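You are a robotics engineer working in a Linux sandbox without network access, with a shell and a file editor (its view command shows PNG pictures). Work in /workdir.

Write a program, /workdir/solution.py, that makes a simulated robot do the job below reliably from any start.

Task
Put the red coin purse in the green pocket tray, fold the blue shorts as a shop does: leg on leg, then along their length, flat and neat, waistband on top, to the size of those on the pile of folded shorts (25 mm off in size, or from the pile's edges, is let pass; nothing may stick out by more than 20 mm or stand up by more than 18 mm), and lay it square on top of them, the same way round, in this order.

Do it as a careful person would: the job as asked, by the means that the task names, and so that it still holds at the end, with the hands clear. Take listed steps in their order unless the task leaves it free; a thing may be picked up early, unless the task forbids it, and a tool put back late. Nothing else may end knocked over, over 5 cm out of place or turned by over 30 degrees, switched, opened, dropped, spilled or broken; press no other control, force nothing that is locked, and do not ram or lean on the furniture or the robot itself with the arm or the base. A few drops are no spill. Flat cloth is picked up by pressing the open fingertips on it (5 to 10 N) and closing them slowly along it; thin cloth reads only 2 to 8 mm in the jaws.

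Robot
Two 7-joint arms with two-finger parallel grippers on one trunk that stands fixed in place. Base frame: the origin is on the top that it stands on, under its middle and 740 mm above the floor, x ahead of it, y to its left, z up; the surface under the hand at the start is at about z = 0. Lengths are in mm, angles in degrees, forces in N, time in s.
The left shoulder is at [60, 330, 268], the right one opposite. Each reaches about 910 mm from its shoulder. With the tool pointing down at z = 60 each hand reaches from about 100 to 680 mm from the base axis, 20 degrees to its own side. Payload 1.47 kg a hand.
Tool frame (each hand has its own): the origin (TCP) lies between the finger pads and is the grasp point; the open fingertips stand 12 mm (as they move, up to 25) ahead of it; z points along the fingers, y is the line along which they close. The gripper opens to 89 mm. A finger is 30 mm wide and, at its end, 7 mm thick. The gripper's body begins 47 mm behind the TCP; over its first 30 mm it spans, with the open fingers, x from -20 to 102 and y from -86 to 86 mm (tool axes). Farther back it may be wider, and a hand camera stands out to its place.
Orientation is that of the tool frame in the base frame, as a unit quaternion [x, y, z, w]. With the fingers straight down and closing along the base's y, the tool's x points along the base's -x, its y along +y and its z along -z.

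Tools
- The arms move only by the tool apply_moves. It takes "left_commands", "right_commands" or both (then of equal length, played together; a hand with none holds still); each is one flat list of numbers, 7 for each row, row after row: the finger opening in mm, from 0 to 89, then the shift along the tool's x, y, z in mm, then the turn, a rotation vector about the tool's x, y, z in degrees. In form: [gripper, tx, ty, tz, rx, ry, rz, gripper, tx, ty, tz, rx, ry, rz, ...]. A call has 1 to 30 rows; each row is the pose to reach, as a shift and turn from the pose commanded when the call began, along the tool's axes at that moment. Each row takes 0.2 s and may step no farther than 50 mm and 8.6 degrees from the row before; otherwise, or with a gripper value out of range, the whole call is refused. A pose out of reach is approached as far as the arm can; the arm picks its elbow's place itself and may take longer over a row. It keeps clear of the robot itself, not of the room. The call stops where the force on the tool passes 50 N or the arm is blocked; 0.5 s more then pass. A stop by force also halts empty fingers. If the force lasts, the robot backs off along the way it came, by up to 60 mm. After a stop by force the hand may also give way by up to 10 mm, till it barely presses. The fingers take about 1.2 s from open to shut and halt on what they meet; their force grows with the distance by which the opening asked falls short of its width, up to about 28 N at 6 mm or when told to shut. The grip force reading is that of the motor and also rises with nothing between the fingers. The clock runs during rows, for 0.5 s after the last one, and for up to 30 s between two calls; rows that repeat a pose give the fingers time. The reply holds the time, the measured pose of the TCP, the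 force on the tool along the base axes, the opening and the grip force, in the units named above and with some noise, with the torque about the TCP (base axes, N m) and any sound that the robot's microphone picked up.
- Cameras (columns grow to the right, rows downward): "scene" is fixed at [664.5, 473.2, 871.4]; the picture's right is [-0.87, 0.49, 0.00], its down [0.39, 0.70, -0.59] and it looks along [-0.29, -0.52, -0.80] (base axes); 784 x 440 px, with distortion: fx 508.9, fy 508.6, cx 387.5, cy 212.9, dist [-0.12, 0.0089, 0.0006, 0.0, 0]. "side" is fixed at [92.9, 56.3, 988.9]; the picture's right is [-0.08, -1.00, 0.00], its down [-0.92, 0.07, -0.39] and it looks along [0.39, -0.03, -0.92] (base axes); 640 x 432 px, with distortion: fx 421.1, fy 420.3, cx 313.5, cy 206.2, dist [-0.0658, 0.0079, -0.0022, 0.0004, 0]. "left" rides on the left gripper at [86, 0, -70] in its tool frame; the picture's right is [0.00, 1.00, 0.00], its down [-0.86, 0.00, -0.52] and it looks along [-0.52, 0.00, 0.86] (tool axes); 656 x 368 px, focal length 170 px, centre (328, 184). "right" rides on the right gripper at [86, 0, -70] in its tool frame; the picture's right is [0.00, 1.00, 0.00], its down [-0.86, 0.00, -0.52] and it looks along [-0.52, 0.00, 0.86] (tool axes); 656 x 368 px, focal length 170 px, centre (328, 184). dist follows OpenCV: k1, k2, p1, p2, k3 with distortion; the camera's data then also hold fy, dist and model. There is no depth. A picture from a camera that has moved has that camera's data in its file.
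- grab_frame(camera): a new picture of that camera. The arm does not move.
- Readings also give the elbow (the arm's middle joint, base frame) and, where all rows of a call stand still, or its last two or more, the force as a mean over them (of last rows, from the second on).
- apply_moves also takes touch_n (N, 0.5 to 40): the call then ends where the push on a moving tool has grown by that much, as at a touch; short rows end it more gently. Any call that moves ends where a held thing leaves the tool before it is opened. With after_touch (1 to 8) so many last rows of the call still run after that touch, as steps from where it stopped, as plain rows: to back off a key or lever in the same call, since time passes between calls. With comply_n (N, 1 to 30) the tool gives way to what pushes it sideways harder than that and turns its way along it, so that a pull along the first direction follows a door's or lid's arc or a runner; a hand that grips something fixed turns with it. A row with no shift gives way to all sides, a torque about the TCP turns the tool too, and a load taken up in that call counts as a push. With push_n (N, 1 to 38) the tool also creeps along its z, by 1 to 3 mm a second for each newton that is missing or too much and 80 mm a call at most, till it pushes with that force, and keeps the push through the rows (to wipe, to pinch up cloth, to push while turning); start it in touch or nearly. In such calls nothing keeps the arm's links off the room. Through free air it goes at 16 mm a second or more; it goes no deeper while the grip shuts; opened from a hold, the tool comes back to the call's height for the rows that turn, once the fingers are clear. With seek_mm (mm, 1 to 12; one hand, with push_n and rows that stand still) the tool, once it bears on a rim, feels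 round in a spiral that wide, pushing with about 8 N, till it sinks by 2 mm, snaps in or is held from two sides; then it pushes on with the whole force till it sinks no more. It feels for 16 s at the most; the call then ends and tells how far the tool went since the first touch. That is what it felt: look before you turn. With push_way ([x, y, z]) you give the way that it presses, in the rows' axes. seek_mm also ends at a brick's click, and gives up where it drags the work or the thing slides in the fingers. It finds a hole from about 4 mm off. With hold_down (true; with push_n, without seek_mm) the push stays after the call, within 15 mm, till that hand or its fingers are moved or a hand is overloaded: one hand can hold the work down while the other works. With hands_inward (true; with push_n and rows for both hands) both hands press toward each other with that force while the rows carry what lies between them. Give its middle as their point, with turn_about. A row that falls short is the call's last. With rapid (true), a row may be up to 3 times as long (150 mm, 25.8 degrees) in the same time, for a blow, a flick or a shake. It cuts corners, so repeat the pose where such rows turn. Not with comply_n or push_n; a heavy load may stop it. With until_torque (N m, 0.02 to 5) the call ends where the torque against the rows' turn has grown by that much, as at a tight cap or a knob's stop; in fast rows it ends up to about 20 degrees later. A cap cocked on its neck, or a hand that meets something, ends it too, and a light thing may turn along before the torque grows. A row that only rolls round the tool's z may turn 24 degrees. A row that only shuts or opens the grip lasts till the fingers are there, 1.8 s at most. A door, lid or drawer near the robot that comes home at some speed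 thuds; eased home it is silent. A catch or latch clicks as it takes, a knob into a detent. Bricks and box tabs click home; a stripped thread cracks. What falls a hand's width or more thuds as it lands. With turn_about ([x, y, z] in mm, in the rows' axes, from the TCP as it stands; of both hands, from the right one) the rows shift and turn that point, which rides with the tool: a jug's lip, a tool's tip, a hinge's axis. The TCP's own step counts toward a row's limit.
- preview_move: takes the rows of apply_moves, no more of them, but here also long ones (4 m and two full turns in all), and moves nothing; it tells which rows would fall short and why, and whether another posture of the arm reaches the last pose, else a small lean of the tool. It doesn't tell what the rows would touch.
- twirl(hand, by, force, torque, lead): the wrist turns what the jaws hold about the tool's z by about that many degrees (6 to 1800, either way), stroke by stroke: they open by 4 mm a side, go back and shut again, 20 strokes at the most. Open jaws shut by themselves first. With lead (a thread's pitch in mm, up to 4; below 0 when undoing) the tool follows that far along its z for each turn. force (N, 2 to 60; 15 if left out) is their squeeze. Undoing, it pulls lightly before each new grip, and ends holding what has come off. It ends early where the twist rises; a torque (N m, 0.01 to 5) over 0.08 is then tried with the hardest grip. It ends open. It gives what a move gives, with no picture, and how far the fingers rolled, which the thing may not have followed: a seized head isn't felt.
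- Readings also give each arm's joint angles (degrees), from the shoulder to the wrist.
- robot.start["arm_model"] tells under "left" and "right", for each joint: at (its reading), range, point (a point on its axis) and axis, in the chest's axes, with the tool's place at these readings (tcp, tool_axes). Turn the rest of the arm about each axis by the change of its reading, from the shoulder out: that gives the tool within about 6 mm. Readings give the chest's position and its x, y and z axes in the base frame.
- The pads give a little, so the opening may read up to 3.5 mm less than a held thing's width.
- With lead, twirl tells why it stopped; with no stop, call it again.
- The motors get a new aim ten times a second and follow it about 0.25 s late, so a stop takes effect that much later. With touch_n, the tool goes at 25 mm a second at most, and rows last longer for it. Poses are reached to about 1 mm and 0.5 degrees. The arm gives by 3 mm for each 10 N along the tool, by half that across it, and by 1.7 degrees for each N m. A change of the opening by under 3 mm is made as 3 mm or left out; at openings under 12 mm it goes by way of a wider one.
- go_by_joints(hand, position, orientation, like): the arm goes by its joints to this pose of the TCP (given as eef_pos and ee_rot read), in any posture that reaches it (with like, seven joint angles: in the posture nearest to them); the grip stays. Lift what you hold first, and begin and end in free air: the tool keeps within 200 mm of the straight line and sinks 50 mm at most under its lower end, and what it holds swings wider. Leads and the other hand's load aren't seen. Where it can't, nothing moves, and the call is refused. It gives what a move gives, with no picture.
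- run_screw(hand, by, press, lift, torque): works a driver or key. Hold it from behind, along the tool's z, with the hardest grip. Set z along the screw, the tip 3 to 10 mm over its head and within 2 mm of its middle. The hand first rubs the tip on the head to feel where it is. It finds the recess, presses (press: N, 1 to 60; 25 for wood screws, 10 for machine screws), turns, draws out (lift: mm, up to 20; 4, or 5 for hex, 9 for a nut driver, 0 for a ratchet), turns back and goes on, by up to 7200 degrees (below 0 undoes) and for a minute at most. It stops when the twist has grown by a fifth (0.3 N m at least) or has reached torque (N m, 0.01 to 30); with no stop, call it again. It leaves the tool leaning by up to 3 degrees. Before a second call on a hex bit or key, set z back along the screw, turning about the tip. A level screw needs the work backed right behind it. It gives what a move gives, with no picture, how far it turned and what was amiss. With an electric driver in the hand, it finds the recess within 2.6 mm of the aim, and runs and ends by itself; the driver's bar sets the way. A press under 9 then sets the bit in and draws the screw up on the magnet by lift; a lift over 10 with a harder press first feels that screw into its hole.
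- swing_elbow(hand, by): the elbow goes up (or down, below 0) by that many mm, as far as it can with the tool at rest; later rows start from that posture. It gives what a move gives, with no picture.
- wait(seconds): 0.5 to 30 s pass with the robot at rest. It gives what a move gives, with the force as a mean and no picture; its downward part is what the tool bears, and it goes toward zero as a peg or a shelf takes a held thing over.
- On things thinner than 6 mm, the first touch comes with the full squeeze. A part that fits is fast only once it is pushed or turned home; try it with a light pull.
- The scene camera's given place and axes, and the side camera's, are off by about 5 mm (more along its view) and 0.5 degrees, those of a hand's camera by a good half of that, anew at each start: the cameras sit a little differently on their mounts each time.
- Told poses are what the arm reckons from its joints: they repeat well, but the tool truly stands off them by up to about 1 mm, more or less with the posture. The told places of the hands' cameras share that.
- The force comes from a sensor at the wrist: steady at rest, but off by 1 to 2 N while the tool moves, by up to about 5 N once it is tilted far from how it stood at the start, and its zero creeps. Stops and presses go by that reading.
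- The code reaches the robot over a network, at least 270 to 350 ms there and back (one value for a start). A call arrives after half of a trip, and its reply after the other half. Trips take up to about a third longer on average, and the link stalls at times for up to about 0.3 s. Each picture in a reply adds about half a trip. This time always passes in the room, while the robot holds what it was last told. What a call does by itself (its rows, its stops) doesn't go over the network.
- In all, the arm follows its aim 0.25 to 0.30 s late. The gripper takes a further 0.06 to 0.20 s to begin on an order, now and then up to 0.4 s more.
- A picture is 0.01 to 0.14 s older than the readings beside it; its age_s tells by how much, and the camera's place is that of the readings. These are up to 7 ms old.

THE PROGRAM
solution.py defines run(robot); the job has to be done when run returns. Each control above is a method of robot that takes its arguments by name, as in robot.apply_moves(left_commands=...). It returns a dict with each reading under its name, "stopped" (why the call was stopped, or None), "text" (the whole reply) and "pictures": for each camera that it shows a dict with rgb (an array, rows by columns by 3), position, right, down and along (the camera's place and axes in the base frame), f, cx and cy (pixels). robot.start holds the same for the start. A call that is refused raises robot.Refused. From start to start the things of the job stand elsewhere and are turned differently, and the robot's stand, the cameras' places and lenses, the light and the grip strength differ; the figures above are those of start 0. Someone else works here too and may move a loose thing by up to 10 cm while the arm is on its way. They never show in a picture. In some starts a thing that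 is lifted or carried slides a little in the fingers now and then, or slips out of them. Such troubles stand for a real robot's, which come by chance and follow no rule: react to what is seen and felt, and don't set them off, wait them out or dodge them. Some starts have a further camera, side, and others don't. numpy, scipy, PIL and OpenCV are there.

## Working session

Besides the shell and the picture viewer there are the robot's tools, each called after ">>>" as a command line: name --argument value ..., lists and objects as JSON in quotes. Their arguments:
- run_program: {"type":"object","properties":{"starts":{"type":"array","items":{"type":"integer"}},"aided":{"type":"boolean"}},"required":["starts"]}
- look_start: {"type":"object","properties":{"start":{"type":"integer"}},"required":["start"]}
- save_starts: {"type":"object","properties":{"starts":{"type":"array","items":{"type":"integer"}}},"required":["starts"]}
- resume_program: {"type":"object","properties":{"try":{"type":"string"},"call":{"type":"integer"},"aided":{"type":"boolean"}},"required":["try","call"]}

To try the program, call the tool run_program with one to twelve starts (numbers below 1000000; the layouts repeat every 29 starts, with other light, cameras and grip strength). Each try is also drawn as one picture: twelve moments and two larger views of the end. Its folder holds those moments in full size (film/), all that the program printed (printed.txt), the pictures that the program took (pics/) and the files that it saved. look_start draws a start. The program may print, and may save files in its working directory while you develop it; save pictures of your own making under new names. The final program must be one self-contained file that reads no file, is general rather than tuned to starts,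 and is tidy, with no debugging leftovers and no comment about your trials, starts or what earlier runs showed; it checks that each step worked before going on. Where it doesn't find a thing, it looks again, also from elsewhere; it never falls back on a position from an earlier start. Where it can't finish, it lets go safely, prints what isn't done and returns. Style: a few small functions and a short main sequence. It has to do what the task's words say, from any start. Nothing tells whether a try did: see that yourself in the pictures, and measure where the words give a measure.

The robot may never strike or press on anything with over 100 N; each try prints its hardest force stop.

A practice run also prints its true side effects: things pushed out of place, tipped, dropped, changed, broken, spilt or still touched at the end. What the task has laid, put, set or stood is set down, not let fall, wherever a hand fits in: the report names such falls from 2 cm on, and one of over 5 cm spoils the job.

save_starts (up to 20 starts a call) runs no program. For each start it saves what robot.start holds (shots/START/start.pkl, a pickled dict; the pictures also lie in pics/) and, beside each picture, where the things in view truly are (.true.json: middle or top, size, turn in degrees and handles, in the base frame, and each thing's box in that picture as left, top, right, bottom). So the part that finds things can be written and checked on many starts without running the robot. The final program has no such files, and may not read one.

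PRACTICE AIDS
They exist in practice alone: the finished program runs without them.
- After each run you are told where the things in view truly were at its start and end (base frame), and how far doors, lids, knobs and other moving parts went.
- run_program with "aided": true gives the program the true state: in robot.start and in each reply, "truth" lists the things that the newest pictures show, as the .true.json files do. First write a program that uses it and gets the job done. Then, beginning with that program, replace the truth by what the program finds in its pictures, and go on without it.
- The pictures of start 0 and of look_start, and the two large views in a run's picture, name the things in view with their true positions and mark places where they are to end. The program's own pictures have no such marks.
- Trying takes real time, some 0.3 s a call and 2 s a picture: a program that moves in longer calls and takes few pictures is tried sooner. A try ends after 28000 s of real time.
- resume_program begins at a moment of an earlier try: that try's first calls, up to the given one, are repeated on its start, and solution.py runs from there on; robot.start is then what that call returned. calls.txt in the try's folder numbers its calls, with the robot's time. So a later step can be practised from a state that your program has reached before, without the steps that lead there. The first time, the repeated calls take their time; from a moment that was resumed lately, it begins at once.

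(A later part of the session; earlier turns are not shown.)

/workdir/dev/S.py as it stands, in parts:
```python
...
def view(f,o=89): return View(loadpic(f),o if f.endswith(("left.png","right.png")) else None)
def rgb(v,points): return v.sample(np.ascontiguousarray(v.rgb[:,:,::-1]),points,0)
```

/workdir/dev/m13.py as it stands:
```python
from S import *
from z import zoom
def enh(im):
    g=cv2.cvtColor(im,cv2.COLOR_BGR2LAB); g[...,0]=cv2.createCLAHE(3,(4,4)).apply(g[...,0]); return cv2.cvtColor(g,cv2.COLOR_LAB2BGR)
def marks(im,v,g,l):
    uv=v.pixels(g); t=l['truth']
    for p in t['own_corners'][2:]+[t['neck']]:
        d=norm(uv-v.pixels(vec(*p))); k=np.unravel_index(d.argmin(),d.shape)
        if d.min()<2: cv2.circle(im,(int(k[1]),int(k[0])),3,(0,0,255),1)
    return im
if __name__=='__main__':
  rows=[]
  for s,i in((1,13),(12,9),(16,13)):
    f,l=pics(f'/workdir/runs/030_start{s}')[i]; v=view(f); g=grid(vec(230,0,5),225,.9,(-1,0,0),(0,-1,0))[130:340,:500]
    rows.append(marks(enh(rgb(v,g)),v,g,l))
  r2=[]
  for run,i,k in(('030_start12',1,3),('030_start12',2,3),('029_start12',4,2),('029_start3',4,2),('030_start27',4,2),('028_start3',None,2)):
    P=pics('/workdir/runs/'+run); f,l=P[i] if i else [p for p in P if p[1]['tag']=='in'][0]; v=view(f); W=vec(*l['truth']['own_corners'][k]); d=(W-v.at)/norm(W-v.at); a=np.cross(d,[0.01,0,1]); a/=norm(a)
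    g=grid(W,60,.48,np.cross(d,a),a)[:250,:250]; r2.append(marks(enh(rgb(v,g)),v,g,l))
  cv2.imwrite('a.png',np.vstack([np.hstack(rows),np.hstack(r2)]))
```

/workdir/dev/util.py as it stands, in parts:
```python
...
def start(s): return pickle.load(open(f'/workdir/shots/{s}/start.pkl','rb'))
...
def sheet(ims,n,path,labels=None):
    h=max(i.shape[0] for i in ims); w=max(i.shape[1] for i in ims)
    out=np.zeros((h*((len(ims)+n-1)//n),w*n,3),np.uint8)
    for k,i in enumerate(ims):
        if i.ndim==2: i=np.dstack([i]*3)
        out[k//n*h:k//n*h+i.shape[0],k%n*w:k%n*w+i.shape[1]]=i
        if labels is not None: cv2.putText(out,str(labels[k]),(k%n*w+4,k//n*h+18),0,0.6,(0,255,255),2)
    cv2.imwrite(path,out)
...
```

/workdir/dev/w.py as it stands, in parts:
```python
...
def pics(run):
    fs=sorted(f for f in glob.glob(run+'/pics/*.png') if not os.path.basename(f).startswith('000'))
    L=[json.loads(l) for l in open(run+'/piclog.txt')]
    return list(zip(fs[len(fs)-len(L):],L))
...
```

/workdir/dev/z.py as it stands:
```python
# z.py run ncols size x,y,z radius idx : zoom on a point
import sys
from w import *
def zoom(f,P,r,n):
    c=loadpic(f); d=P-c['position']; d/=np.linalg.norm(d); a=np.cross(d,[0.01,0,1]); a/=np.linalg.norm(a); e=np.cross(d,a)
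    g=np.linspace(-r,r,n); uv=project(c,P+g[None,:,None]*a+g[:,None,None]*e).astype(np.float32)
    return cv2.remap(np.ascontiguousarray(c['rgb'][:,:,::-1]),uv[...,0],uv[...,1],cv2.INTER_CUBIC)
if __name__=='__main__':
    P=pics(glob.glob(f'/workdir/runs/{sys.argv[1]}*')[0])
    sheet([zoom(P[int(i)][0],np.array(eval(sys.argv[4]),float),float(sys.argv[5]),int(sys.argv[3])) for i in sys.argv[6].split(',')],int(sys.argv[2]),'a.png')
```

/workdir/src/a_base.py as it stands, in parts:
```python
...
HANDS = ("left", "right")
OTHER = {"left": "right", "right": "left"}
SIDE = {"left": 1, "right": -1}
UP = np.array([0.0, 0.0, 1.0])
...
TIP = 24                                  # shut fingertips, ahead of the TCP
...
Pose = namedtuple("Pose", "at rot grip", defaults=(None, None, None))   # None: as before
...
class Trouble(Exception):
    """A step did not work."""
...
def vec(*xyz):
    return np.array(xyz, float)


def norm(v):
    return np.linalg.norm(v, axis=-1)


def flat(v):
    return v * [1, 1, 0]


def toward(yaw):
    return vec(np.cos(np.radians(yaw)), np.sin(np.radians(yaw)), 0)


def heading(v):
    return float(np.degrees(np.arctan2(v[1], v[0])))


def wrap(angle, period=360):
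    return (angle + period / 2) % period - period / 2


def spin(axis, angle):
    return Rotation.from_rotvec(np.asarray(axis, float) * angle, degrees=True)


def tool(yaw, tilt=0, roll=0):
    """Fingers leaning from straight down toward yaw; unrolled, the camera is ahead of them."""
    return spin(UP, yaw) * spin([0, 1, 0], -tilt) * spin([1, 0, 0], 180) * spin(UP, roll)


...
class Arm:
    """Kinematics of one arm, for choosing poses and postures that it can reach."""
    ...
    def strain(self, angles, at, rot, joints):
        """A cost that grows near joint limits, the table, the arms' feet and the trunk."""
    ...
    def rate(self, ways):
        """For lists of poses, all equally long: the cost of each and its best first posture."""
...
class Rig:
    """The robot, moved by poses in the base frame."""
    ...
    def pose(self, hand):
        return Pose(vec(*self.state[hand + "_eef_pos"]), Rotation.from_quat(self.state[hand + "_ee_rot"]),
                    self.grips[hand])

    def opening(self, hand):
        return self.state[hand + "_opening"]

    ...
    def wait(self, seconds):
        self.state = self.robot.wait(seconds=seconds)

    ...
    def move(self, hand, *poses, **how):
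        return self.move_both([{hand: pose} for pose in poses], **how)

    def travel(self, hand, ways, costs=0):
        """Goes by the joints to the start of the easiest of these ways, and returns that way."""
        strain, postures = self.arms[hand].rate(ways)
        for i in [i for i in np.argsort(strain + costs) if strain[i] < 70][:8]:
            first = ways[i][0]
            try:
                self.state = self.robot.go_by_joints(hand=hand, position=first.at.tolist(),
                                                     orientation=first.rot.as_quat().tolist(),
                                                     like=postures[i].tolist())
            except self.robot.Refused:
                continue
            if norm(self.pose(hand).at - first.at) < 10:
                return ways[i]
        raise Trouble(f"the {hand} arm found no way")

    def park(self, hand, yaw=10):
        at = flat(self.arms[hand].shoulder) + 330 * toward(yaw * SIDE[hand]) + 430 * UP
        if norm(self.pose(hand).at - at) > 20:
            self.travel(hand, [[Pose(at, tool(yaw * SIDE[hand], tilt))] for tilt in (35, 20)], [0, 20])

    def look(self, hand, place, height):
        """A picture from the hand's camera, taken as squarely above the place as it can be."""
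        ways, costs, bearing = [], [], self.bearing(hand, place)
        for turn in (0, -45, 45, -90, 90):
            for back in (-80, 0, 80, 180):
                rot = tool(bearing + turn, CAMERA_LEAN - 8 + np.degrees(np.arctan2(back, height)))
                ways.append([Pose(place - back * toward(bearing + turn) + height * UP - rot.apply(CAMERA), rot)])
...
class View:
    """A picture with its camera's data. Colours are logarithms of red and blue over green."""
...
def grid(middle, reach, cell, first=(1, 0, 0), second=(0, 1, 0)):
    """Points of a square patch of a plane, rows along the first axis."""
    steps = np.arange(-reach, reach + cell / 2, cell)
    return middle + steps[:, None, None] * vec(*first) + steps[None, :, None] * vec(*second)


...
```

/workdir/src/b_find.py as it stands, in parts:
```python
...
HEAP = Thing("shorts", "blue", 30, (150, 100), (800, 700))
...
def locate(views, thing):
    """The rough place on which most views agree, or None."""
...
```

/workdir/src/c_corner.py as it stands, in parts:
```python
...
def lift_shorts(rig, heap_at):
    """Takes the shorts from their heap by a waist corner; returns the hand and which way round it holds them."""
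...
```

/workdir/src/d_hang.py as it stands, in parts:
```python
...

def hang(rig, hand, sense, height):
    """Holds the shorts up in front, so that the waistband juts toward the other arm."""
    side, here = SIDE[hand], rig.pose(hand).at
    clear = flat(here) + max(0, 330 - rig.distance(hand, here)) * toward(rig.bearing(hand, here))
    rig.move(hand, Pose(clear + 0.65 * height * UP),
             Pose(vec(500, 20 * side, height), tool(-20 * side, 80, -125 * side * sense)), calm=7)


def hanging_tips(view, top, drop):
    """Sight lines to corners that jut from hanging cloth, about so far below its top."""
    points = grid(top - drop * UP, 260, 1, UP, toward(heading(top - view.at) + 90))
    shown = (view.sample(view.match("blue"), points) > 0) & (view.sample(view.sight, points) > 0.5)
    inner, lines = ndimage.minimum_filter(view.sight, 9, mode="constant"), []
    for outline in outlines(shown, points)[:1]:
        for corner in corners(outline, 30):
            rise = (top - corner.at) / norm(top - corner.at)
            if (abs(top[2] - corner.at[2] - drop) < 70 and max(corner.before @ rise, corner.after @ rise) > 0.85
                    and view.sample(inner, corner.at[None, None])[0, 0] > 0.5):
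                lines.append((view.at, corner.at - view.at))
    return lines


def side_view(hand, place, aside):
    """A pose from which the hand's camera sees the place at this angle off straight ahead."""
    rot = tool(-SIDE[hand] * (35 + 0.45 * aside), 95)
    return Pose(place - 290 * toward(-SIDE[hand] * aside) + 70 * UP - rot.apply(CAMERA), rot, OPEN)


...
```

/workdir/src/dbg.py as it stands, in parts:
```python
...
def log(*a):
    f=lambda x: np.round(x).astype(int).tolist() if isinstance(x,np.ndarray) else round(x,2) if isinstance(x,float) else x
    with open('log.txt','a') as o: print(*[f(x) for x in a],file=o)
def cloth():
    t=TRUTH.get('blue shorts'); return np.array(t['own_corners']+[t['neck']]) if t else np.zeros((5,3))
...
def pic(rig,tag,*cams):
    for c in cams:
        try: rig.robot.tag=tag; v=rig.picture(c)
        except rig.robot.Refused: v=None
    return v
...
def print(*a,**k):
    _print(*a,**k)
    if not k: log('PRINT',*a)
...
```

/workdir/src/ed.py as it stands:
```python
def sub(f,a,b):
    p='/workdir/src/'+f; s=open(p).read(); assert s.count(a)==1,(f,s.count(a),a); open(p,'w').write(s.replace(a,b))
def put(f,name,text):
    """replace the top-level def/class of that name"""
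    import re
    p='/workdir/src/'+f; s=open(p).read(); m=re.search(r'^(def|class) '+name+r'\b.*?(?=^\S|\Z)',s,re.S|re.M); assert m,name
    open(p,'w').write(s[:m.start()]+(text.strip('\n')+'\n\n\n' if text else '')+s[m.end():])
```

View /workdir/start0/pics/000_side.png

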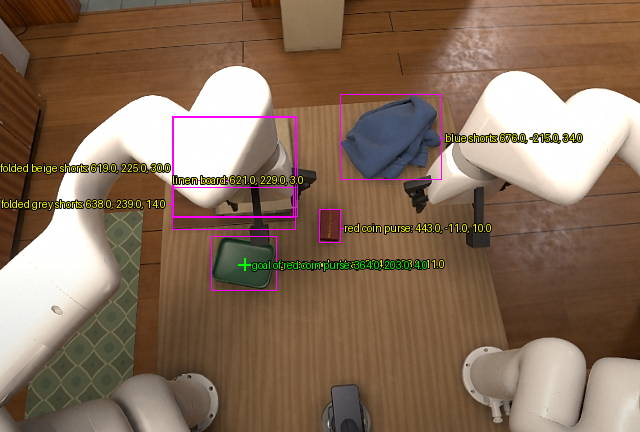

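```bash
cd /workdir; ls; ls dev; ls tries* 2>/dev/null | tail -30; cat dev/g.sh; cat dev/st.py; cat shots/0/pics/*side*.true.json | head -c 2500
```

```text
dev
pics
runs
shots
solution.py
src
start0
S.py
a.png
b.png
bv.py
e1.py
e10.py
e11.py
e12.py
e13.py
e14.py
e15.py
e16.py
e17.py
e18.py
e19.py
e2.py
e20.py
e21.py
e22.py
e23.py
e3.py
e4.py
e5.py
e6.py
e7.py
e8.py
e9.py
f0.py
ft.py
g.sh
hv.py
kin.py
lib0.py
m1.py
m10.py
m11.py
m12.py
m13.py
m2.py
m3.py
m4.py
m5.py
m6.py
m7.py
m8.py
m9.py
r.sh
st.py
t.py
t1.py
t2.py
t3.py
tips.py
tv.py
util.py
v.py
w.py
z.py
zs.py
#!/bin/bash
# g.sh run pattern
for d in /workdir/runs/$1_*; do echo "== ${d##*start}"; grep -h -E "${2:-XXX}|Trouble:|Error|REFUSED|PRINT" $d/log.txt | sed -E 's/ \[[0-9]+s t=[0-9]+\]//; s/, /,/g' | cut -c1-${3:-200}; done
# st.py run : one row per start with the main stages
import sys
from m13 import *
rows=[]; N=int(sys.argv[2]) if len(sys.argv)>2 else 190
for d in sorted(glob.glob(f'/workdir/runs/{sys.argv[1]}_*')):
    if not os.path.exists(d+'/piclog.txt'): continue
    L={l['tag']:(f,l) for f,l in pics(d)}; row=[]
    for tag in('pre','in','shut','take_middle','tent','zip','hang'):
        if tag not in L: continue
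        f,l=L[tag]; v=view(f); t=l['truth']
        if tag=='take_middle':
            c=180/N; g=grid(vec(250,0,5),225,c,-toward(-15),-toward(75)); k=len(g)//2; g=g[k-N//2-N//8:k+N//2-N//8]; im=marks(enh(rgb(v,g)),v,g,l)
        else:
            P,r=(t['centre'],290) if tag=='hang' else (t['own_corners'][2],{'tent':130}.get(tag,55)); im=enh(zoom(f,vec(*P),r,N))[:,N//8:-N//8]
        row.append(cv2.putText(im.copy(),d.split('start')[1]+' '+tag,(2,14),0,.5,(0,255,255),1)[:N//2*2])
    if row: rows.append(np.hstack(row))
sheet(rows,1 if N>120 else 2,'a.png')
{"time_s": 0.0, "things": [{"name": "red coin purse", "centre": [443.0, -11.0, 10.0], "size": [80.0, 48.0, 20.0], "yaw": 171.0, "tilt": 0, "foot_top_z": [0.0, 20.0], "box": [319, 209, 340, 242]}, {"name": "din dish", "top": [364.0, 203.0, 4.0], "size": [102.0, 132.0], "yaw": 165.0}, {"name": "blue shorts", "centre": [676.0, -215.0, 34.0], "corners": [[647.0, -330.0, 1.0], [783.0, -266.0, 34.0], [677.0, -61.0, 2.0], [568.0, -114.0, 3.0]], "top_z": 115.0, "own_corners": [[723.0, -214.0, 1.0], [683.0, -90.0, 1.0], [582.0, -116.0, 5.0], [592.0, -266.0, 2.0]], "lies_open": 0.18, "neck": [638.0, -146.0, 1.0], "box": [340, 94, 441, 179]}, {"name": "green pocket tray", "centre": [364.0, 203.0, 11.0], "size": [110.0, 140.0, 22.0], "yaw": 165.0, "tilt": 0, "foot_top_z": [0.0, 22.0], "box": [211, 236, 276, 290]}, {"name": "folded beige shorts", "centre": [619.0, 225.0, 30.0], "size": [317.0, 278.0, 16.0], "yaw": 91.0, "tilt": 0, "foot_top_z": [22.0, 38.0], "box": [173, 117, 297, 216]}, {"name": "folded grey shorts", "centre": [638.0, 239.0, 14.0], "size": [317.0, 278.0, 16.0], "yaw": 88.0, "tilt": 0, "foot_top_z": [3.0, 24.0], "box": [172, 187, 293, 217]}, {"name": "linen board", "centre": [621.0, 229.0, 3.0], "size": [310.0, 310.0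, 6.0], "yaw": 90.0, "tilt": 0, "foot_top_z": [0.0, 6.0], "box": [172, 116, 295, 229]}]}
```

```bash
cd /workdir/dev; ls ../runs | tail -40 | tr '\n' ' '; cat m13.py; cat S.py; ./g.sh 043 "^[A-Z0-9]{3,} "
```

```text
027_start6 027_start9 028_start3 029_start0 029_start12 029_start27 029_start3 030_start0 030_start1 030_start12 030_start16 030_start27 030_start3 031_start1 032_start12 033_start12 034_start1 035_start12 036_start1 037_start12 038_start12 039_start12 040_start10 040_start11 040_start12 040_start13 040_start15 040_start2 040_start3 040_start4 040_start6 040_start7 040_start8 040_start9 041_start11 041_start3 042_start11 043_start0 043_start27 043_start3 from S import *
from z import zoom
def enh(im):
    g=cv2.cvtColor(im,cv2.COLOR_BGR2LAB); g[...,0]=cv2.createCLAHE(3,(4,4)).apply(g[...,0]); return cv2.cvtColor(g,cv2.COLOR_LAB2BGR)
def marks(im,v,g,l):
    uv=v.pixels(g); t=l['truth']
    for p in t['own_corners'][2:]+[t['neck']]:
        d=norm(uv-v.pixels(vec(*p))); k=np.unravel_index(d.argmin(),d.shape)
        if d.min()<2: cv2.circle(im,(int(k[1]),int(k[0])),3,(0,0,255),1)
    return im
if __name__=='__main__':
  rows=[]
  for s,i in((1,13),(12,9),(16,13)):
    f,l=pics(f'/workdir/runs/030_start{s}')[i]; v=view(f); g=grid(vec(230,0,5),225,.9,(-1,0,0),(0,-1,0))[130:340,:500]
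    rows.append(marks(enh(rgb(v,g)),v,g,l))
  r2=[]
  for run,i,k in(('030_start12',1,3),('030_start12',2,3),('029_start12',4,2),('029_start3',4,2),('030_start27',4,2),('028_start3',None,2)):
    P=pics('/workdir/runs/'+run); f,l=P[i] if i else [p for p in P if p[1]['tag']=='in'][0]; v=view(f); W=vec(*l['truth']['own_corners'][k]); d=(W-v.at)/norm(W-v.at); a=np.cross(d,[0.01,0,1]); a/=norm(a)
    g=grid(W,60,.48,np.cross(d,a),a)[:250,:250]; r2.append(marks(enh(rgb(v,g)),v,g,l))
  cv2.imwrite('a.png',np.vstack([np.hstack(rows),np.hstack(r2)]))
import glob as _g
from w import *
for _f in sorted(_g.glob('/workdir/src/[a-h]_*.py')): exec(compile(open(_f).read(),_f,'exec'))
def view(f,o=89): return View(loadpic(f),o if f.endswith(("left.png","right.png")) else None)
def rgb(v,points): return v.sample(np.ascontiguousarray(v.rgb[:,:,::-1]),points,0)
== 0
CRASH Traceback (most recent call last):
<run_path>.Trouble: the waistband's free end was not seen
== 27
#6 pick_corner REFUSED it found no way there; nothing moved right [71,-489,148] [-48,-50,19,175,-23,81,132]
W2TOOL [-3,-1,-9] -79.74 3.7
CRASH ,line 732,in run
<run_path>.Trouble: a hand could not reach its place
== 3
CRASH Traceback (most recent call last):
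<run_path>.Trouble: the waistband's free end was not seen
```

View /workdir/start0/pics/000_scene.png

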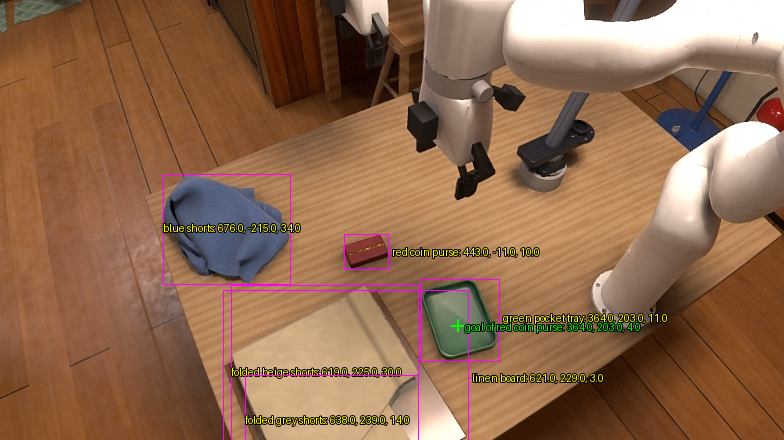

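```bash
cd /workdir/dev; cat ../src/x4.py; ./g.sh 041 "^[A-Z0-9]{3,} "; ./g.sh 042 "^[A-Z0-9]{3,} "; grep -h "pic" ../runs/043_start3/log.txt | cut -c1-150 | head -5;  grep -h "pic" ../runs/043_start0/log.txt | cut -c1-150 | head -5; cat w.py z.py
```

```text
# a inner finger, b outer finger, e meeting point, tilt, lean (hand leans outboard), along seam
VAR={2:(12,24,-6,45,0,15),3:(35,10,12,45,0,15),4:(30,30,0,45,0,15),6:(20,12,20,45,0,15),7:(30,12,30,0,0,20),8:(23,13,5,0,0,20),
     9:(22,4,-4,0,0,20),10:(14,20,14,0,0,20),11:(20,14,22,0,25,20),12:(20,14,12,0,45,20),13:(45,15,15,0,0,20),15:(16,12,8,30,15,18)}
def run(robot):
    rig=Rig(robot); a,b,e,tilt,lean,s=VAR[layout()]; h,o='right','left'
    views=[View(p,rig.opening(n) if n in HANDS else None) for n,p in robot.start['pictures'].items()]
    H=vec(450,-60,730); R=tool(-50,100)
    rig.park(o)
    heap,view=inspect(rig,h,HEAP,locate(views,HEAP),380); rough=lying_corners(view,heap.at)[0]
    view=rig.look(h,rough.at,270); c=min(lying_corners(view,rough.at),key=lambda c:c.flaw+norm(c.at-rough.at)/20)
    band,seam=max((c.before,c.after),(c.after,c.before),key=lambda E:band_seam(view,c.at,*E))
    log('VAR',a,b,e,tilt,lean,s,'W3 from corner',np.array([(cloth()[3]-c.at)@d for d in(band,seam)]))
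    n=np.cross(seam,UP); band=n*np.sign(n@band)
    r=spin(np.cross(band,UP),lean)*tool(heading(seam),tilt); sl=np.sin(np.radians(lean))
    p=pinch_pose(flat(c.at)+s*seam+(a-b)/2*band+UP*sl*((a+b)/2+7),r); w=a+b
    rig.travel(h,[[Pose(p.at+120*UP,r),p]])
    rig.move(h,Pose(p.at+50*UP,r,w),Pose(p.at+14*UP),Pose()); rig.move(h,Pose(p.at-15*UP),step=5,touch_n=4)
    q=rig.pose(h).at; d=(e-(a-b)/2)*band-UP*sl*w/2
    rig.move(h,Pose(),*[Pose(q+d*k/8,grip=w*(1-k/8)) for k in range(1,9)],Pose(),Pose(),push_n=7,push_way=r.inv().apply(-UP).tolist())
    rig.travel(o,[[Pose(H-330*toward(-50)-70*UP-R.apply(CAMERA),R)]])
    pic(rig,'a',h); rig.move(h,Pose(p.at+120*UP)); rig.move(h,Pose(flat(p.at)+520*UP))
    rig.move(h,Pose(H,tool(40,75,125)),calm=8); rig.wait(2); pic(rig,'on',o)
    k=cloth(); z=spin(UP,50).apply(k-H); log('REL',rig.opening(h),'CW2',int(norm(k[4]-k[2])),'C',z[4],'W2',z[2],'W3tool',rig.pose(h).rot.inv().apply(k[3]-H))
== 11
#1 run REFUSED it found no way there; nothing moved left [292,129,587] [54,-75,-13,164,-10,-10,-3]
CRASH Traceback (most recent call last):
<run_path>.Trouble: the left arm found no way
== 3
#1 run REFUSED it found no way there; nothing moved left [292,129,587] [54,-75,-13,164,-10,-10,-2]
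CRASH Traceback (most recent call last):
<run_path>.Trouble: the left arm found no way
== 11
VAR 20 14 22 0 25 20 W3 from corner [13,2]
REL 4.4 CW2 153 C [-79,35,-195] W2 [-93,87,-339] W3tool [-15,12,30]
#3   pic0 right look [[444,-746,1],[520,-640,1],[440,-575,5],[325,-671,2],[448,-638,1]] 115.0
#5   pic1 right look [[444,-746,1],[520,-640,1],[440,-575,5],[325,-671,2],[448,-638,1]] 115.0
#6 [10s t=15] pick_corner* R(319 -680 147) o=88.8 F(1 -0 0) q(-82 -12 28 151 -101 12 121) 
#7   pic2 right pick_corner [[444,-746,1],[520,-640,1],[440,-575,5],[325,-671,2],[448,-638,1]] 115.0
#11 [40s t=24] pick_corner R(319 -679 144) o=2.8 F(1 0 -1) q(-82 -11 28 151 -101 12 122) 
#3   pic0 right look [[723,-214,1],[683,-90,1],[582,-116,5],[592,-266,2],[638,-146,1]] 115.0
#5   pic1 right look [[723,-214,1],[683,-90,1],[582,-116,5],[592,-266,2],[638,-146,1]] 115.0
#6 [9s t=14] pick_corner* R(593 -269 147) o=88.8 F(-1 0 0) q(-34 16 29 122 54 46 -116) 
#7   pic2 right pick_corner [[723,-214,1],[683,-90,1],[582,-116,5],[592,-266,2],[638,-146,1]] 115.0
#11 [54s t=27] pick_corner R(591 -267 143) o=2.5 F(-0 0 -1) q(-34 17 29 121 53 46 -115) 
#!/usr/bin/env python3
# w.py run ncols size starts(comma or all) picidx(slice or comma or tag)  -> crops round the cloth with the true corners
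import sys
from util import *
def pics(run):
    fs=sorted(f for f in glob.glob(run+'/pics/*.png') if not os.path.basename(f).startswith('000'))
    L=[json.loads(l) for l in open(run+'/piclog.txt')]
    return list(zip(fs[len(fs)-len(L):],L))
def crop(f,l,size,mark=True):
    c=loadpic(f); im=c['rgb'][:,:,::-1]; t=l['truth']; Hh,Ww=size
    if t:
        P=np.array(t['own_corners']+[t['neck']]); uv=project(c,np.array(list(P)+t['corners']+[t['centre']])); cen=np.array(t['centre'])
    else: uv=np.array([[0,0],[im.shape[1],im.shape[0]]]); cen=c['position']+c['along']*300
    d=project(c,cen+[3,0,10])-project(c,cen); a=np.degrees(np.arctan2(d[1],d[0]))+90
    a=round(a/90)*90
    q=np.clip(uv,0,[im.shape[1],im.shape[0]]); mid=(q.min(0)+q.max(0))/2; ext=np.ptp(q,axis=0)*1.1+40
    if a%180: ext=ext[::-1]
    M=cv2.getRotationMatrix2D(tuple(map(float,mid)),a,min(Ww/ext[0],Hh/ext[1])); M[:,2]+=np.array([Ww,Hh])/2-mid
    o=cv2.warpAffine(np.ascontiguousarray(im),M,(Ww,Hh),flags=cv2.INTER_CUBIC)
    o=(255*(o/255.)**.75).astype(np.uint8)
    if t and mark:
        for n,p in zip(['H0','H1','W2','W3','C'],uv@M[:,:2].T+M[:,2]):
            if abs(p).max()<5000: p=tuple(int(v) for v in p); cv2.circle(o,p,2,(0,0,255),-1); cv2.putText(o,n,(p[0]+4,p[1]),0,.4,(0,255,0),1)
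    return o
if __name__=='__main__':
    n=int(sys.argv[2]); size=tuple(map(int,sys.argv[3].split('x')))[::-1]; ims=[];lab=[]
    runs=sorted(glob.glob(f'/workdir/runs/{sys.argv[1]}_*')) if sys.argv[4]=='all' else [glob.glob(f'/workdir/runs/{sys.argv[1]}_start{s}')[0] for s in sys.argv[4].split(',')]
    for run in runs:
        P=pics(run); k=sys.argv[5]
        idx=range(len(P))[slice(*[int(v) if v else None for v in k.split(':')])] if ':' in k else [i for v in k.split(',') for i in([int(v)%len(P)] if v.lstrip('-').isdigit() else [j for j in range(len(P)) if P[j][1]['tag']==v])]
        for i in idx: ims.append(crop(*P[i],size)); lab.append(run.split('start')[1]+':'+str(i)+' '+P[i][1]['tag'])
    sheet(ims,n,'/workdir/dev/a.png',lab)
# z.py run ncols size x,y,z radius idx : zoom on a point
import sys
from w import *
def zoom(f,P,r,n):
    c=loadpic(f); d=P-c['position']; d/=np.linalg.norm(d); a=np.cross(d,[0.01,0,1]); a/=np.linalg.norm(a); e=np.cross(d,a)
    g=np.linspace(-r,r,n); uv=project(c,P+g[None,:,None]*a+g[:,None,None]*e).astype(np.float32)
    return cv2.remap(np.ascontiguousarray(c['rgb'][:,:,::-1]),uv[...,0],uv[...,1],cv2.INTER_CUBIC)
if __name__=='__main__':
    P=pics(glob.glob(f'/workdir/runs/{sys.argv[1]}*')[0])
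    sheet([zoom(P[int(i)][0],np.array(eval(sys.argv[4]),float),float(sys.argv[5]),int(sys.argv[3])) for i in sys.argv[6].split(',')],int(sys.argv[2]),'a.png')
```

```bash
cd /workdir/dev; cat > m14.py <<'E'
import json,glob,numpy as np
for s in range(29):
    for f in glob.glob(f'/workdir/shots/{s}/pics/*.true.json'):
        t=[x for x in json.load(open(f))['things'] if x['name']=='blue shorts']
        if t:
            t=t[0]; P=np.array(t['own_corners']+[t['neck']]); c=np.array(t['centre']); d=P[3]-c; a=np.arctan2(d[1],d[0]); R=np.array([[np.cos(a),np.sin(a),0],[-np.sin(a),np.cos(a),0],[0,0,1]])
            print(s,P[3].astype(int).tolist(),int(np.degrees(a)),str(((P-c*[1,1,0])@R.T).round().astype(int).tolist()).replace(' ',''),t['top_z']); break
E
python3 m14.py
```

```text
0 [592, -266, 2] -148 [[-41,24,1],[-71,-103,1],[29,-133,5],[98,0,2],[-3,-79,1]] 115.0
1 [208, -336, 2] 152 [[-41,24,1],[-71,-102,1],[28,-133,6],[98,0,2],[-3,-78,1]] 115.0
2 [237, -455, 2] 154 [[-40,24,1],[-72,-102,1],[28,-133,5],[98,0,2],[-4,-78,1]] 115.0
3 [325, -671, 2] 157 [[-40,23,1],[-69,-104,1],[29,-133,5],[99,0,2],[-2,-78,1]] 115.0
4 [324, -600, 2] 156 [[-40,23,1],[-70,-104,1],[30,-133,5],[99,0,2],[-2,-78,1]] 115.0
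5 [542, -229, 2] -173 [[-41,24,1],[-71,-103,1],[29,-133,5],[98,0,2],[-4,-78,1]] 115.0
6 [228, -547, 2] 135 [[-40,23,1],[-71,-103,1],[28,-133,5],[98,0,2],[-4,-78,1]] 115.0
7 [258, -581, 2] 155 [[-40,24,1],[-71,-102,1],[28,-133,5],[98,0,2],[-3,-79,1]] 115.0
8 [247, -432, 2] 139 [[-41,24,1],[-71,-102,1],[29,-132,5],[99,0,2],[-3,-78,1]] 115.0
9 [171, -597, 2] 161 [[-40,24,1],[-70,-103,1],[30,-133,5],[98,0,2],[-3,-78,1]] 115.0
10 [282, -555, 2] 147 [[-40,24,1],[-72,-102,1],[28,-133,5],[98,0,2],[-4,-77,1]] 115.0
11 [229, -598, 2] 159 [[-41,23,1],[-71,-103,1],[29,-133,5],[98,0,2],[-3,-78,1]] 115.0
12 [302, -475, 2] 138 [[-40,24,1],[-71,-102,1],[28,-133,5],[98,0,2],[-3,-78,1]] 115.0
13 [349, -478, 2] 152 [[-39,24,1],[-71,-103,1],[29,-133,6],[99,0,2],[-4,-78,1]] 115.0
14 [589, -246, 2] -159 [[-41,23,1],[-70,-104,1],[30,-134,5],[98,0,2],[-2,-78,1]] 115.0
15 [201, -637, 2] 162 [[-40,24,1],[-71,-102,1],[27,-133,5],[98,0,2],[-4,-78,1]] 115.0
16 [737, 212, 2] -111 [[-40,24,1],[-71,-102,1],[29,-133,5],[97,0,2],[-3,-77,1]] 115.0
17 [169, -453, 2] 161 [[-40,23,1],[-70,-103,1],[29,-133,5],[98,0,2],[-4,-78,1]] 115.0
18 [575, -230, 2] -168 [[-40,23,1],[-71,-104,1],[29,-134,5],[98,0,2],[-3,-79,1]] 115.0
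19 [203, -583, 2] 133 [[-40,24,1],[-72,-103,1],[27,-133,5],[98,0,2],[-5,-78,1]] 115.0
20 [229, -552, 2] 139 [[-41,23,1],[-70,-103,1],[30,-133,5],[98,0,2],[-3,-79,1]] 115.0
21 [295, -606, 2] 150 [[-40,24,1],[-71,-102,1],[29,-133,5],[98,0,2],[-3,-78,1]] 115.0
22 [238, -546, 2] 138 [[-40,24,1],[-70,-102,1],[30,-132,5],[98,0,2],[-2,-78,1]] 115.0
23 [602, -249, 2] -154 [[-40,23,1],[-71,-103,1],[29,-133,5],[98,0,2],[-3,-78,1]] 115.0
24 [206, -587, 2] 156 [[-40,24,1],[-70,-102,1],[28,-133,5],[98,0,2],[-4,-78,1]] 115.0
25 [331, -551, 2] 162 [[-40,23,1],[-70,-103,1],[30,-133,5],[99,0,2],[-2,-78,1]] 115.0
26 [210, -494, 2] 145 [[-40,24,1],[-71,-102,1],[29,-133,5],[98,0,2],[-3,-79,1]] 115.0
27 [80, -483, 2] 100 [[-40,24,1],[-71,-102,1],[28,-133,5],[97,0,2],[-4,-78,1]] 115.0
28 [314, -513, 2] 152 [[-40,23,1],[-71,-102,1],[29,-134,6],[98,0,2],[-3,-78,1]] 115.0
```

```bash
cd /workdir/dev; cat > m15.py <<'E'
from m13 import *
ims=[]
for run,i in(('043_start0',0),('043_start3',1)):
    f,l=pics('/workdir/runs/'+run)[i]; v=view(f); t=l['truth']; c=vec(*t['centre']); a=heading(vec(*t['own_corners'][3])-c)
    g=grid(flat(c)+6*UP,190,.9,-toward(a),-toward(a+90)); ims.append(marks(enh(rgb(v,g)),v,g,l)[:420,:420])
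cv2.imwrite('a.png',np.hstack(ims))
E
python3 m15.py
```

```text
(no output)
```

View /workdir/dev/a.png

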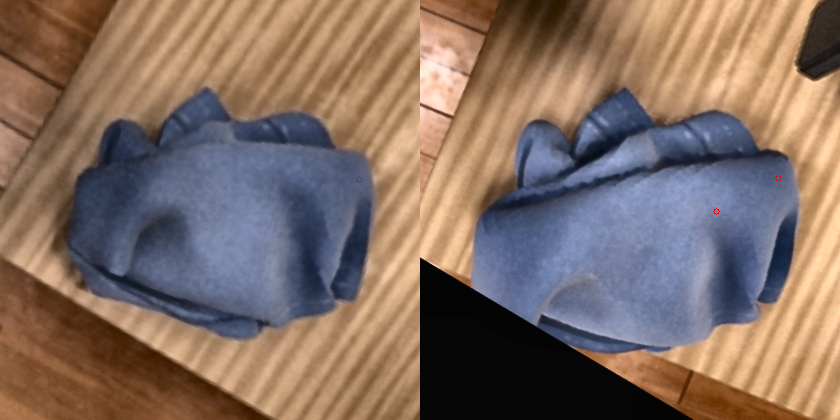

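```bash
cd /workdir/dev; cat > m16.py <<'E'
import sys
from m13 import *
ims=[]
for d in sorted(glob.glob(f'/workdir/runs/{sys.argv[1]}')):
  for f,l in pics(d):
    if l['tag'] in sys.argv[2].split(','):
        v=view(f); W=vec(*l['truth']['own_corners'][int(sys.argv[5]) if len(sys.argv)>5 else 2]); e=(W-v.at)/norm(W-v.at); a=np.cross(e,[0.01,0,1]); a/=norm(a); N=int(sys.argv[3])
        g=grid(W,60,120/N,np.cross(e,a),a)[:N,:N]; ims.append(cv2.putText(marks(enh(rgb(v,g)),v,g,l),d.split('/')[-1].replace('start','')+' '+l['tag'],(2,12),0,.4,(0,255,255)))
sheet(ims,int(sys.argv[4]),'a.png')
E
python3 m16.py 043_start27 pre,in,shut 280 3; grep -E "pic.* (pre|in|shut) " ../runs/043_start27/log.txt; tail -22 ../runs/043_start27/log.txt | cut -c1-220 | head -12
```

```text
#43   pic15 left pre [[443,-45,273],[564,66,74],[511,93,387],[508,11,709],[482,60,519]] 729.0
#45   pic16 left in [[441,-42,273],[573,63,74],[512,95,388],[508,11,709],[483,62,519]] 729.0
#47   pic17 left shut [[442,-36,273],[574,67,75],[495,93,387],[508,11,709],[476,62,521]] 729.0
#45   pic16 left in [[441,-42,273],[573,63,74],[512,95,388],[508,11,709],[483,62,519]] 729.0
#46 [220s t=79] take_free_corner L(494 84 387) o=3.7 F(-0 -0 1) q(20 -12 -14 132 87 70 -163) 
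#47   pic17 left shut [[442,-36,273],[574,67,75],[495,93,387],[508,11,709],[476,62,521]] 729.0
W2TOOL [-3, -1, -9] -79.74 3.7
#48 [242s t=84] lay_band L(450 151 559) o=3.7 F(-0 -0 -2) q(14 -12 -12 87 43 97 -77) R(450 -149 560) o=3.1 F(0 -0 -1) q(-132 -64 36 88 143 165 -73) 
#49 [274s t=92] lay_band L(341 112 104) o=3.7 F(-0 -0 -0) q(28 -10 7 151 11 38 -95) R(263 -208 110) o=3.1 F(0 -0 -0) q(-19 -62 52 170 55 69 -106) 
      ! ["right hand out of reach, approached as far as the arm can: row 22 (row 22: the arm would meet the robot's body; short by 11.0 mm and 1.0 degrees)"]
CRASH , line 732, in run
    try: _run(Spy(robot))
         ~~~~^^^^^^^^^^^^
  File "solution.py", line 677, in run
    lay_band(rig)
```

View /workdir/dev/a.png

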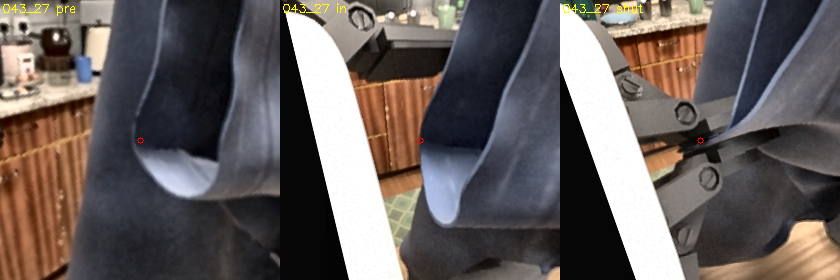

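```bash
cd /workdir/dev; cat > m17.py <<'E'
from S import *
import pickle
st=pickle.load(open('/workdir/shots/0/start.pkl','rb')); R=Arm(st,'right'); L=Arm(st,'left')
if __name__=='__main__':
  for P in((500,-20,730),(450,-60,725),(420,-90,725),(400,-130,725)):
    for tilt in(35,45,55,65):
        ys=range(-30,121,15); c,q=R.rate([[Pose(vec(*P),tool(y,tilt,90))] for y in ys]); print(P,tilt,' '.join(f'{min(99,k):2.0f}' for k in c),q[4].round())
    ys=range(-135,46,15); c,q=L.rate([[Pose(vec(P[0],P[1],390)-r*toward(y),tool(y,75,55)) for r in(180,80)] for y in ys]); print(' L',' '.join(f'{y}:{min(99,k):.0f}/{j:.0f}' for y,k,j in zip(ys,c,q[:,6])))
E
python3 m17.py
```

```text
(500, -20, 730) 35 99 99 99 99 99 99 99 99 99 99 99 [22.  8. 20. 43. -9. 91. 99.]
(500, -20, 730) 45 99 99 99 99 99 99 99 99 99 99 99 [ 50.  19. -33.  23.  15.  94.  91.]
(500, -20, 730) 55 99 99  1  1  0  1  1 29 99 99 99 [22. -2. 15. 60. -6. 67. 97.]
(500, -20, 730) 65 99  2  1  1  0  1  1  2  2 99 99 [ 15. -12.  17.  79.  -1.  47.  95.]
 L -135:99/-153 -120:4/-140 -105:4/-142 -90:3/-139 -75:3/-126 -60:2/-98 -45:1/-80 -30:3/37 -15:2/49 0:39/59 15:36/62 30:15/65 45:65/52
(450, -60, 725) 35 99 99 99 99 99 99 99 99 99 99 99 [ 53.  19. -52.  17.  30. 111.  87.]
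(450, -60, 725) 45 99 99 10  1  0  1  1 99 99 99 99 [22. -3. 14. 52. -4. 86. 95.]
(450, -60, 725) 55 99  2  1  1  0  1  1  2  1 99 99 [ 16. -16.  15.  75.   3.  66.  92.]
(450, -60, 725) 65  2  2  1  1  0  1  1  2  2 18 99 [ 11. -25.  16.  91.   9.  48.  88.]
 L -135:99/-146 -120:4/-126 -105:4/-142 -90:3/-135 -75:2/-117 -60:2/-90 -45:2/-26 -30:2/39 -15:6/47 0:99/62 15:40/66 30:88/63 45:99/45
(420, -90, 725) 35 99 99 99 99 81 99 99 99 99 99 99 [ 34.  10.   3.  23.  -5. 111.  94.]
(420, -90, 725) 45 99 57  1  1  0  1  1  1 99 99 99 [ 18. -12.  13.  61.   2.  85.  92.]
(420, -90, 725) 55  2  2  1  0  0  1  1  2  2 99 99 [ 13. -24.  13.  81.   8.  67.  88.]
(420, -90, 725) 65  2  2  1  0  0  1  2  2  2  2 99 [  9. -32.  14.  95.  14.  51.  84.]
 L -135:6/-139 -120:4/-142 -105:3/-141 -90:3/-131 -75:2/-108 -60:1/-72 -45:2/-15 -30:2/44 -15:46/37 0:99/62 15:77/67 30:99/60 45:99/52
(400, -130, 725) 35 99 99 91  1  0  1 79 99 99 99 99 [ 20.  -0.  11.  36.  -0. 109.  90.]
(400, -130, 725) 45 99  1  1  0  0  1  1  1 99 99 99 [ 12. -19.  10.  67.   8.  86.  86.]
(400, -130, 725) 55  2  1  1  0  1  1  1  2  2 77 99 [  9. -29.  10.  85.  14.  70.  82.]
(400, -130, 725) 65  2  1  1  0  1  1  1  2  2  2 99 [ -3. -39.  14.  98.  28.  57.  72.]
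 L -135:5/-140 -120:4/-142 -105:3/-140 -90:3/-126 -75:2/-98 -60:1/-79 -45:3/41 -30:19/50 -15:91/32 0:81/62 15:99/64 30:99/48 45:99/35
```

```bash
cd /workdir/src; cat ed.py; python3 - <<'E'
from ed import *
sub('a_base.py','''        strain, postures = self.arms[hand].rate(ways)
        for i in [i for i in np.argsort(strain + costs) if strain[i] < 70][:8]:
            first = ways[i][0]
            try:
                self.state = self.robot.go_by_joints(hand=hand, position=first.at.tolist(),
                                                     orientation=first.rot.as_quat().tolist(),
                                                     like=postures[i].tolist())
            except self.robot.Refused:
                continue
            if norm(self.pose(hand).at - first.at) < 10:
                return ways[i]
        raise Trouble(f"the {hand} arm found no way")

    def park(self, hand, yaw=10):
        at = flat(self.arms[hand].shoulder) + 330 * toward(yaw * SIDE[hand]) + 430 * UP
        if norm(self.pose(hand).at - at) > 20:
            self.travel(hand, [[Pose(at, tool(yaw * SIDE[hand], tilt))] for tilt in (35, 20)], [0, 20])
''','''        strain, postures = self.arms[hand].rate(ways)
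        for i in [i for i in np.argsort(strain + costs) if strain[i] < 70][:6]:
            first = ways[i][0]
            try:
                self.state = self.robot.go_by_joints(hand=hand, position=first.at.tolist(),
                                                     orientation=first.rot.as_quat().tolist(),
                                                     like=postures[i].tolist())
            except self.robot.Refused:
                continue
            if norm(self.pose(hand).at - first.at) < 10:
                return ways[i]
        if not detour:
            raise Trouble(f"the {hand} arm found no way")
        self.park(hand)
        return self.travel(hand, ways, costs, False)

    def around(self, hand, bearing, distance, height):
        return flat(self.arms[hand].shoulder) + distance * toward(bearing) + height * UP

    def park(self, hand, yaw=10):
        at = self.around(hand, yaw * SIDE[hand], 330, 430)
        if norm(self.pose(hand).at - at) > 20:
            self.travel(hand, [[Pose(at, tool(yaw * SIDE[hand], tilt))] for tilt in (35, 20)], [0, 20], False)
''')
sub('a_base.py','def travel(self, hand, ways, costs=0):','def travel(self, hand, ways, costs=0, detour=True):')
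s=open('d_hang.py').read(); a=s.index('def hang('); b=s.index('def hanging_tips')
s=s[:a]+'''def hang_pose(hand, sense, turn=0):
    """Holds the shorts up in front, turned so far from where the waistband juts toward the other arm."""
    side = SIDE[hand]
    yaw = np.clip(turn / 2, -45, 45)
    return Pose(vec(450, 60 * side, 725), tool(yaw - 35 * side, 55, yaw - turn - 90 * side * sense))


def hang(rig, hand, sense):
    """Lifts the shorts clear of the table and brings them to the front."""
    here, end = rig.pose(hand).at, hang_pose(hand, sense)
    bearing, distance = rig.bearing(hand, here), max(330, rig.distance(hand, here))
    rig.move(hand, Pose(rig.around(hand, bearing, min(distance, 560), 450)), calm=4)
    rot = spin(UP, bearing - rig.bearing(hand, end.at)) * end.rot
    rig.travel(hand, [[Pose(rig.around(hand, bearing, min(distance, 460), end.at[2]), rot)]], detour=False)
    pic(rig,'up',hand); log('UP',heading(cloth()[2]-cloth()[3])-bearing)
    rig.move(hand, end, calm=7)


'''+s[b:]
open('d_hang.py','w').write(s)
E
cat > x5.py <<'E'
def run(robot):
    rig=Rig(robot)
    views=[View(p,rig.opening(n) if n in HANDS else None) for n,p in robot.start['pictures'].items()]
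    h,sense=lift_shorts(rig,locate(views,HEAP)); o=OTHER[h]; p=rig.pose(h)
    info=(h[0],int(sense),int(np.degrees(np.arccos(-p.rot.apply(UP)[2]))),rig.opening(h))
    rig.travel(o,[[side_view(o,vec(450,-60,400),a) for a in(75,135,15)]])
    hang(rig,h,sense); out=[]
    for t in(0,-70,-140,0,70,120,0):
        rig.move(h,hang_pose(h,sense,t),calm=8); rig.wait(1); pic(rig,'t',o); c=cloth(); d=c[2]-rig.pose(h).at-rig.pose(h).rot.apply(TIP*UP)
        out.append(f'{t}:{heading(d)%360:.0f}/{norm(flat(d)):.0f}')
    log('AZ',*info,*out,int(d[2]),int(c[1][2]))
E
./mk x5.py
```

```text
def sub(f,a,b):
    p='/workdir/src/'+f; s=open(p).read(); assert s.count(a)==1,(f,s.count(a),a); open(p,'w').write(s.replace(a,b))
def put(f,name,text):
    """replace the top-level def/class of that name"""
    import re
    p='/workdir/src/'+f; s=open(p).read(); m=re.search(r'^(def|class) '+name+r'\b.*?(?=^\S|\Z)',s,re.S|re.M); assert m,name
    open(p,'w').write(s[:m.start()]+(text.strip('\n')+'\n\n\n' if text else '')+s[m.end():])
```

>>> run_program --starts '[3,0]' --aided true

```text
start 3: the program ran to its end; ended at 83 s after 37 calls; force stops 0; side effects: din shorts is still touched; picture: runs/044_start3/film.png
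truly, at the start (base frame, mm): red coin purse middle [383.0, -444.0, 10.0], turned 132.0 degrees; din dish top [454.0, -200.0, 4.0], turned 131.0 degrees; blue shorts middle [416.0, -709.0, 34.0], its own corners (two of the hem, then the upper outer ends) [[444.0, -746.0, 1.0], [520.0, -640.0, 1.0], [440.0, -575.0, 5.0], [325.0, -671.0, 2.0]], the middle of its top edge [448.0, -638.0, 1.0], 18% lying open; green pocket tray middle [454.0, -200.0, 11.0], turned 131.0 degrees; folded beige shorts middle [655.0, -358.0, 30.0], turned 43.0 degrees; folded grey shorts middle [677.0, -365.0, 14.0], turned 41.0 degrees; linen board middle [660.0, -357.0, 3.0], turned 42.0 degrees
truly, at the end (base frame, mm): red coin purse middle [383.0, -444.0, 10.0], turned 132.0 degrees; din dish top [454.0, -200.0, 4.0], turned 131.0 degrees; blue shorts middle [462.0, -38.0, 392.0], its own corners (two of the hem, then the upper outer ends) [[462.0, -129.0, 267.0], [402.0, 35.0, 65.0], [368.0, 4.0, 376.0], [440.0, -39.0, 702.0]], the middle of its top edge [380.0, -37.0, 515.0], 13% lying open

start 0: the program ran to its end; ended at 88 s after 37 calls; force stops 0; side effects: din shorts is still touched; picture: runs/044_start0/film.png
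truly, at the start (base frame, mm): red coin purse middle [443.0, -11.0, 10.0], turned 171.0 degrees; din dish top [364.0, 203.0, 4.0], turned 165.0 degrees; blue shorts middle [676.0, -215.0, 34.0], its own corners (two of the hem, then the upper outer ends) [[723.0, -214.0, 1.0], [683.0, -90.0, 1.0], [582.0, -116.0, 5.0], [592.0, -266.0, 2.0]], the middle of its top edge [638.0, -146.0, 1.0], 18% lying open; green pocket tray middle [364.0, 203.0, 11.0], turned 165.0 degrees; folded beige shorts middle [619.0, 225.0, 30.0], turned 91.0 degrees; folded grey shorts middle [638.0, 239.0, 14.0], turned 88.0 degrees; linen board middle [621.0, 229.0, 3.0], turned 90.0 degrees
truly, at the end (base frame, mm): red coin purse middle [443.0, -11.0, 10.0], turned 171.0 degrees; din dish top [364.0, 203.0, 4.0], turned 165.0 degrees; blue shorts middle [454.0, -35.0, 388.0], its own corners (two of the hem, then the upper outer ends) [[377.0, -23.0, 258.0], [533.0, -67.0, 61.0], [547.0, -31.0, 378.0], [463.0, -18.0, 700.0]], the middle of its top edge [524.0, 0.0, 511.0], 12% lying open; green pocket tray middle [364.0, 203.0, 11.0], turned 165.0 degrees; folded beige shorts middle [619.0, 225.0, 30.0], turned 91.0 degrees; folded grey shorts middle [638.0, 239.0, 14.0], turned 88.0 degrees
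```

```bash
cd /workdir/dev; ./g.sh 044 "^[A-Z0-9]{2,} |hang"
```

```text
== 0
#9 pinch R(593 -270 31) o=36.1 F(-0 -0 2) q(-32 33 28 120 59 34 -130) stopped in row 5 (right hand): the force on the tool changed by as much as was asked; the commanded 
#13 hang R(592 -269 450) o=3.1 F(-0 0 -2) q(-34 2 24 91 44 81 -84) 
#14 hang* R(517 -277 725) o=3.1 F(-1 0 -2) q(-13 -18 12 77 10 66 84) 
UP -81.12
#16 hang R(450 -60 725) o=3.1 F(-0 0 -3) q(-2 -18 24 75 17 67 81) 
AZ r 1 44 3.1 0:334/90 -70:290/83 -140:247/83 0:320/88 70:79/88 120:158/96 0:13/83 -333 61
== 3
#9 pinch R(320 -680 31) o=36.0 F(1 0 2) q(-80 13 31 148 -130 33 151) stopped in row 4 (right hand): the force on the tool changed by as much as was asked; the commanded 
#13 hang R(319 -681 449) o=2.8 F(1 -0 -2) q(-48 -34 3 129 -28 50 45) 
#14 hang* R(319 -680 725) o=2.8 F(1 0 -2) q(-72 -23 10 80 11 67 84) 
UP 75.24
#16 hang R(450 -61 725) o=2.8 F(0 0 -2) q(-39 -26 40 73 41 75 69) 
AZ r 1 44 2.8 0:129/112 -70:91/116 -140:66/113 0:132/108 70:189/109 120:235/103 0:152/110 -334 65
```

```bash
cd /workdir/src; python3 - <<'E'
from ed import *
put('d_hang.py','hang','''
def hang(rig, hand, sense):
    """Lifts the shorts clear of the table, then turns them and brings them to the front."""
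    here, side = rig.pose(hand), SIDE[hand]
    bearing, distance = rig.bearing(hand, here.at), max(330, rig.distance(hand, here.at))
    roll = np.clip(wrap(bearing - heading(here.rot.apply([0, 1, 0])) - 90), -150, 150)
    top = rig.around(hand, bearing, min(distance, 460), 725)
    rig.move(hand, Pose(rig.around(hand, bearing, min(distance, 560), 450)), calm=4)
    rig.travel(hand, [[Pose(top, tool(bearing, 55, roll))]], detour=False)
    pic(rig,'up',hand); log('UP',roll,wrap(heading(cloth()[2]-cloth()[3])-bearing+roll-90-90*sense))
    steps = np.linspace([*top, bearing, roll], [*hang_pose(hand, sense).at, -35 * side, -90 * side * sense], 6)
    rig.move(hand, *[Pose(step[:3], tool(step[3], 55, step[4])) for step in steps], calm=8)
''')
E
sed -i 's/for t in(0,-70,-140,0,70,120,0)/for t in(0,)/' x5.py; ./mk x5.py
```

```text
(no output)
```

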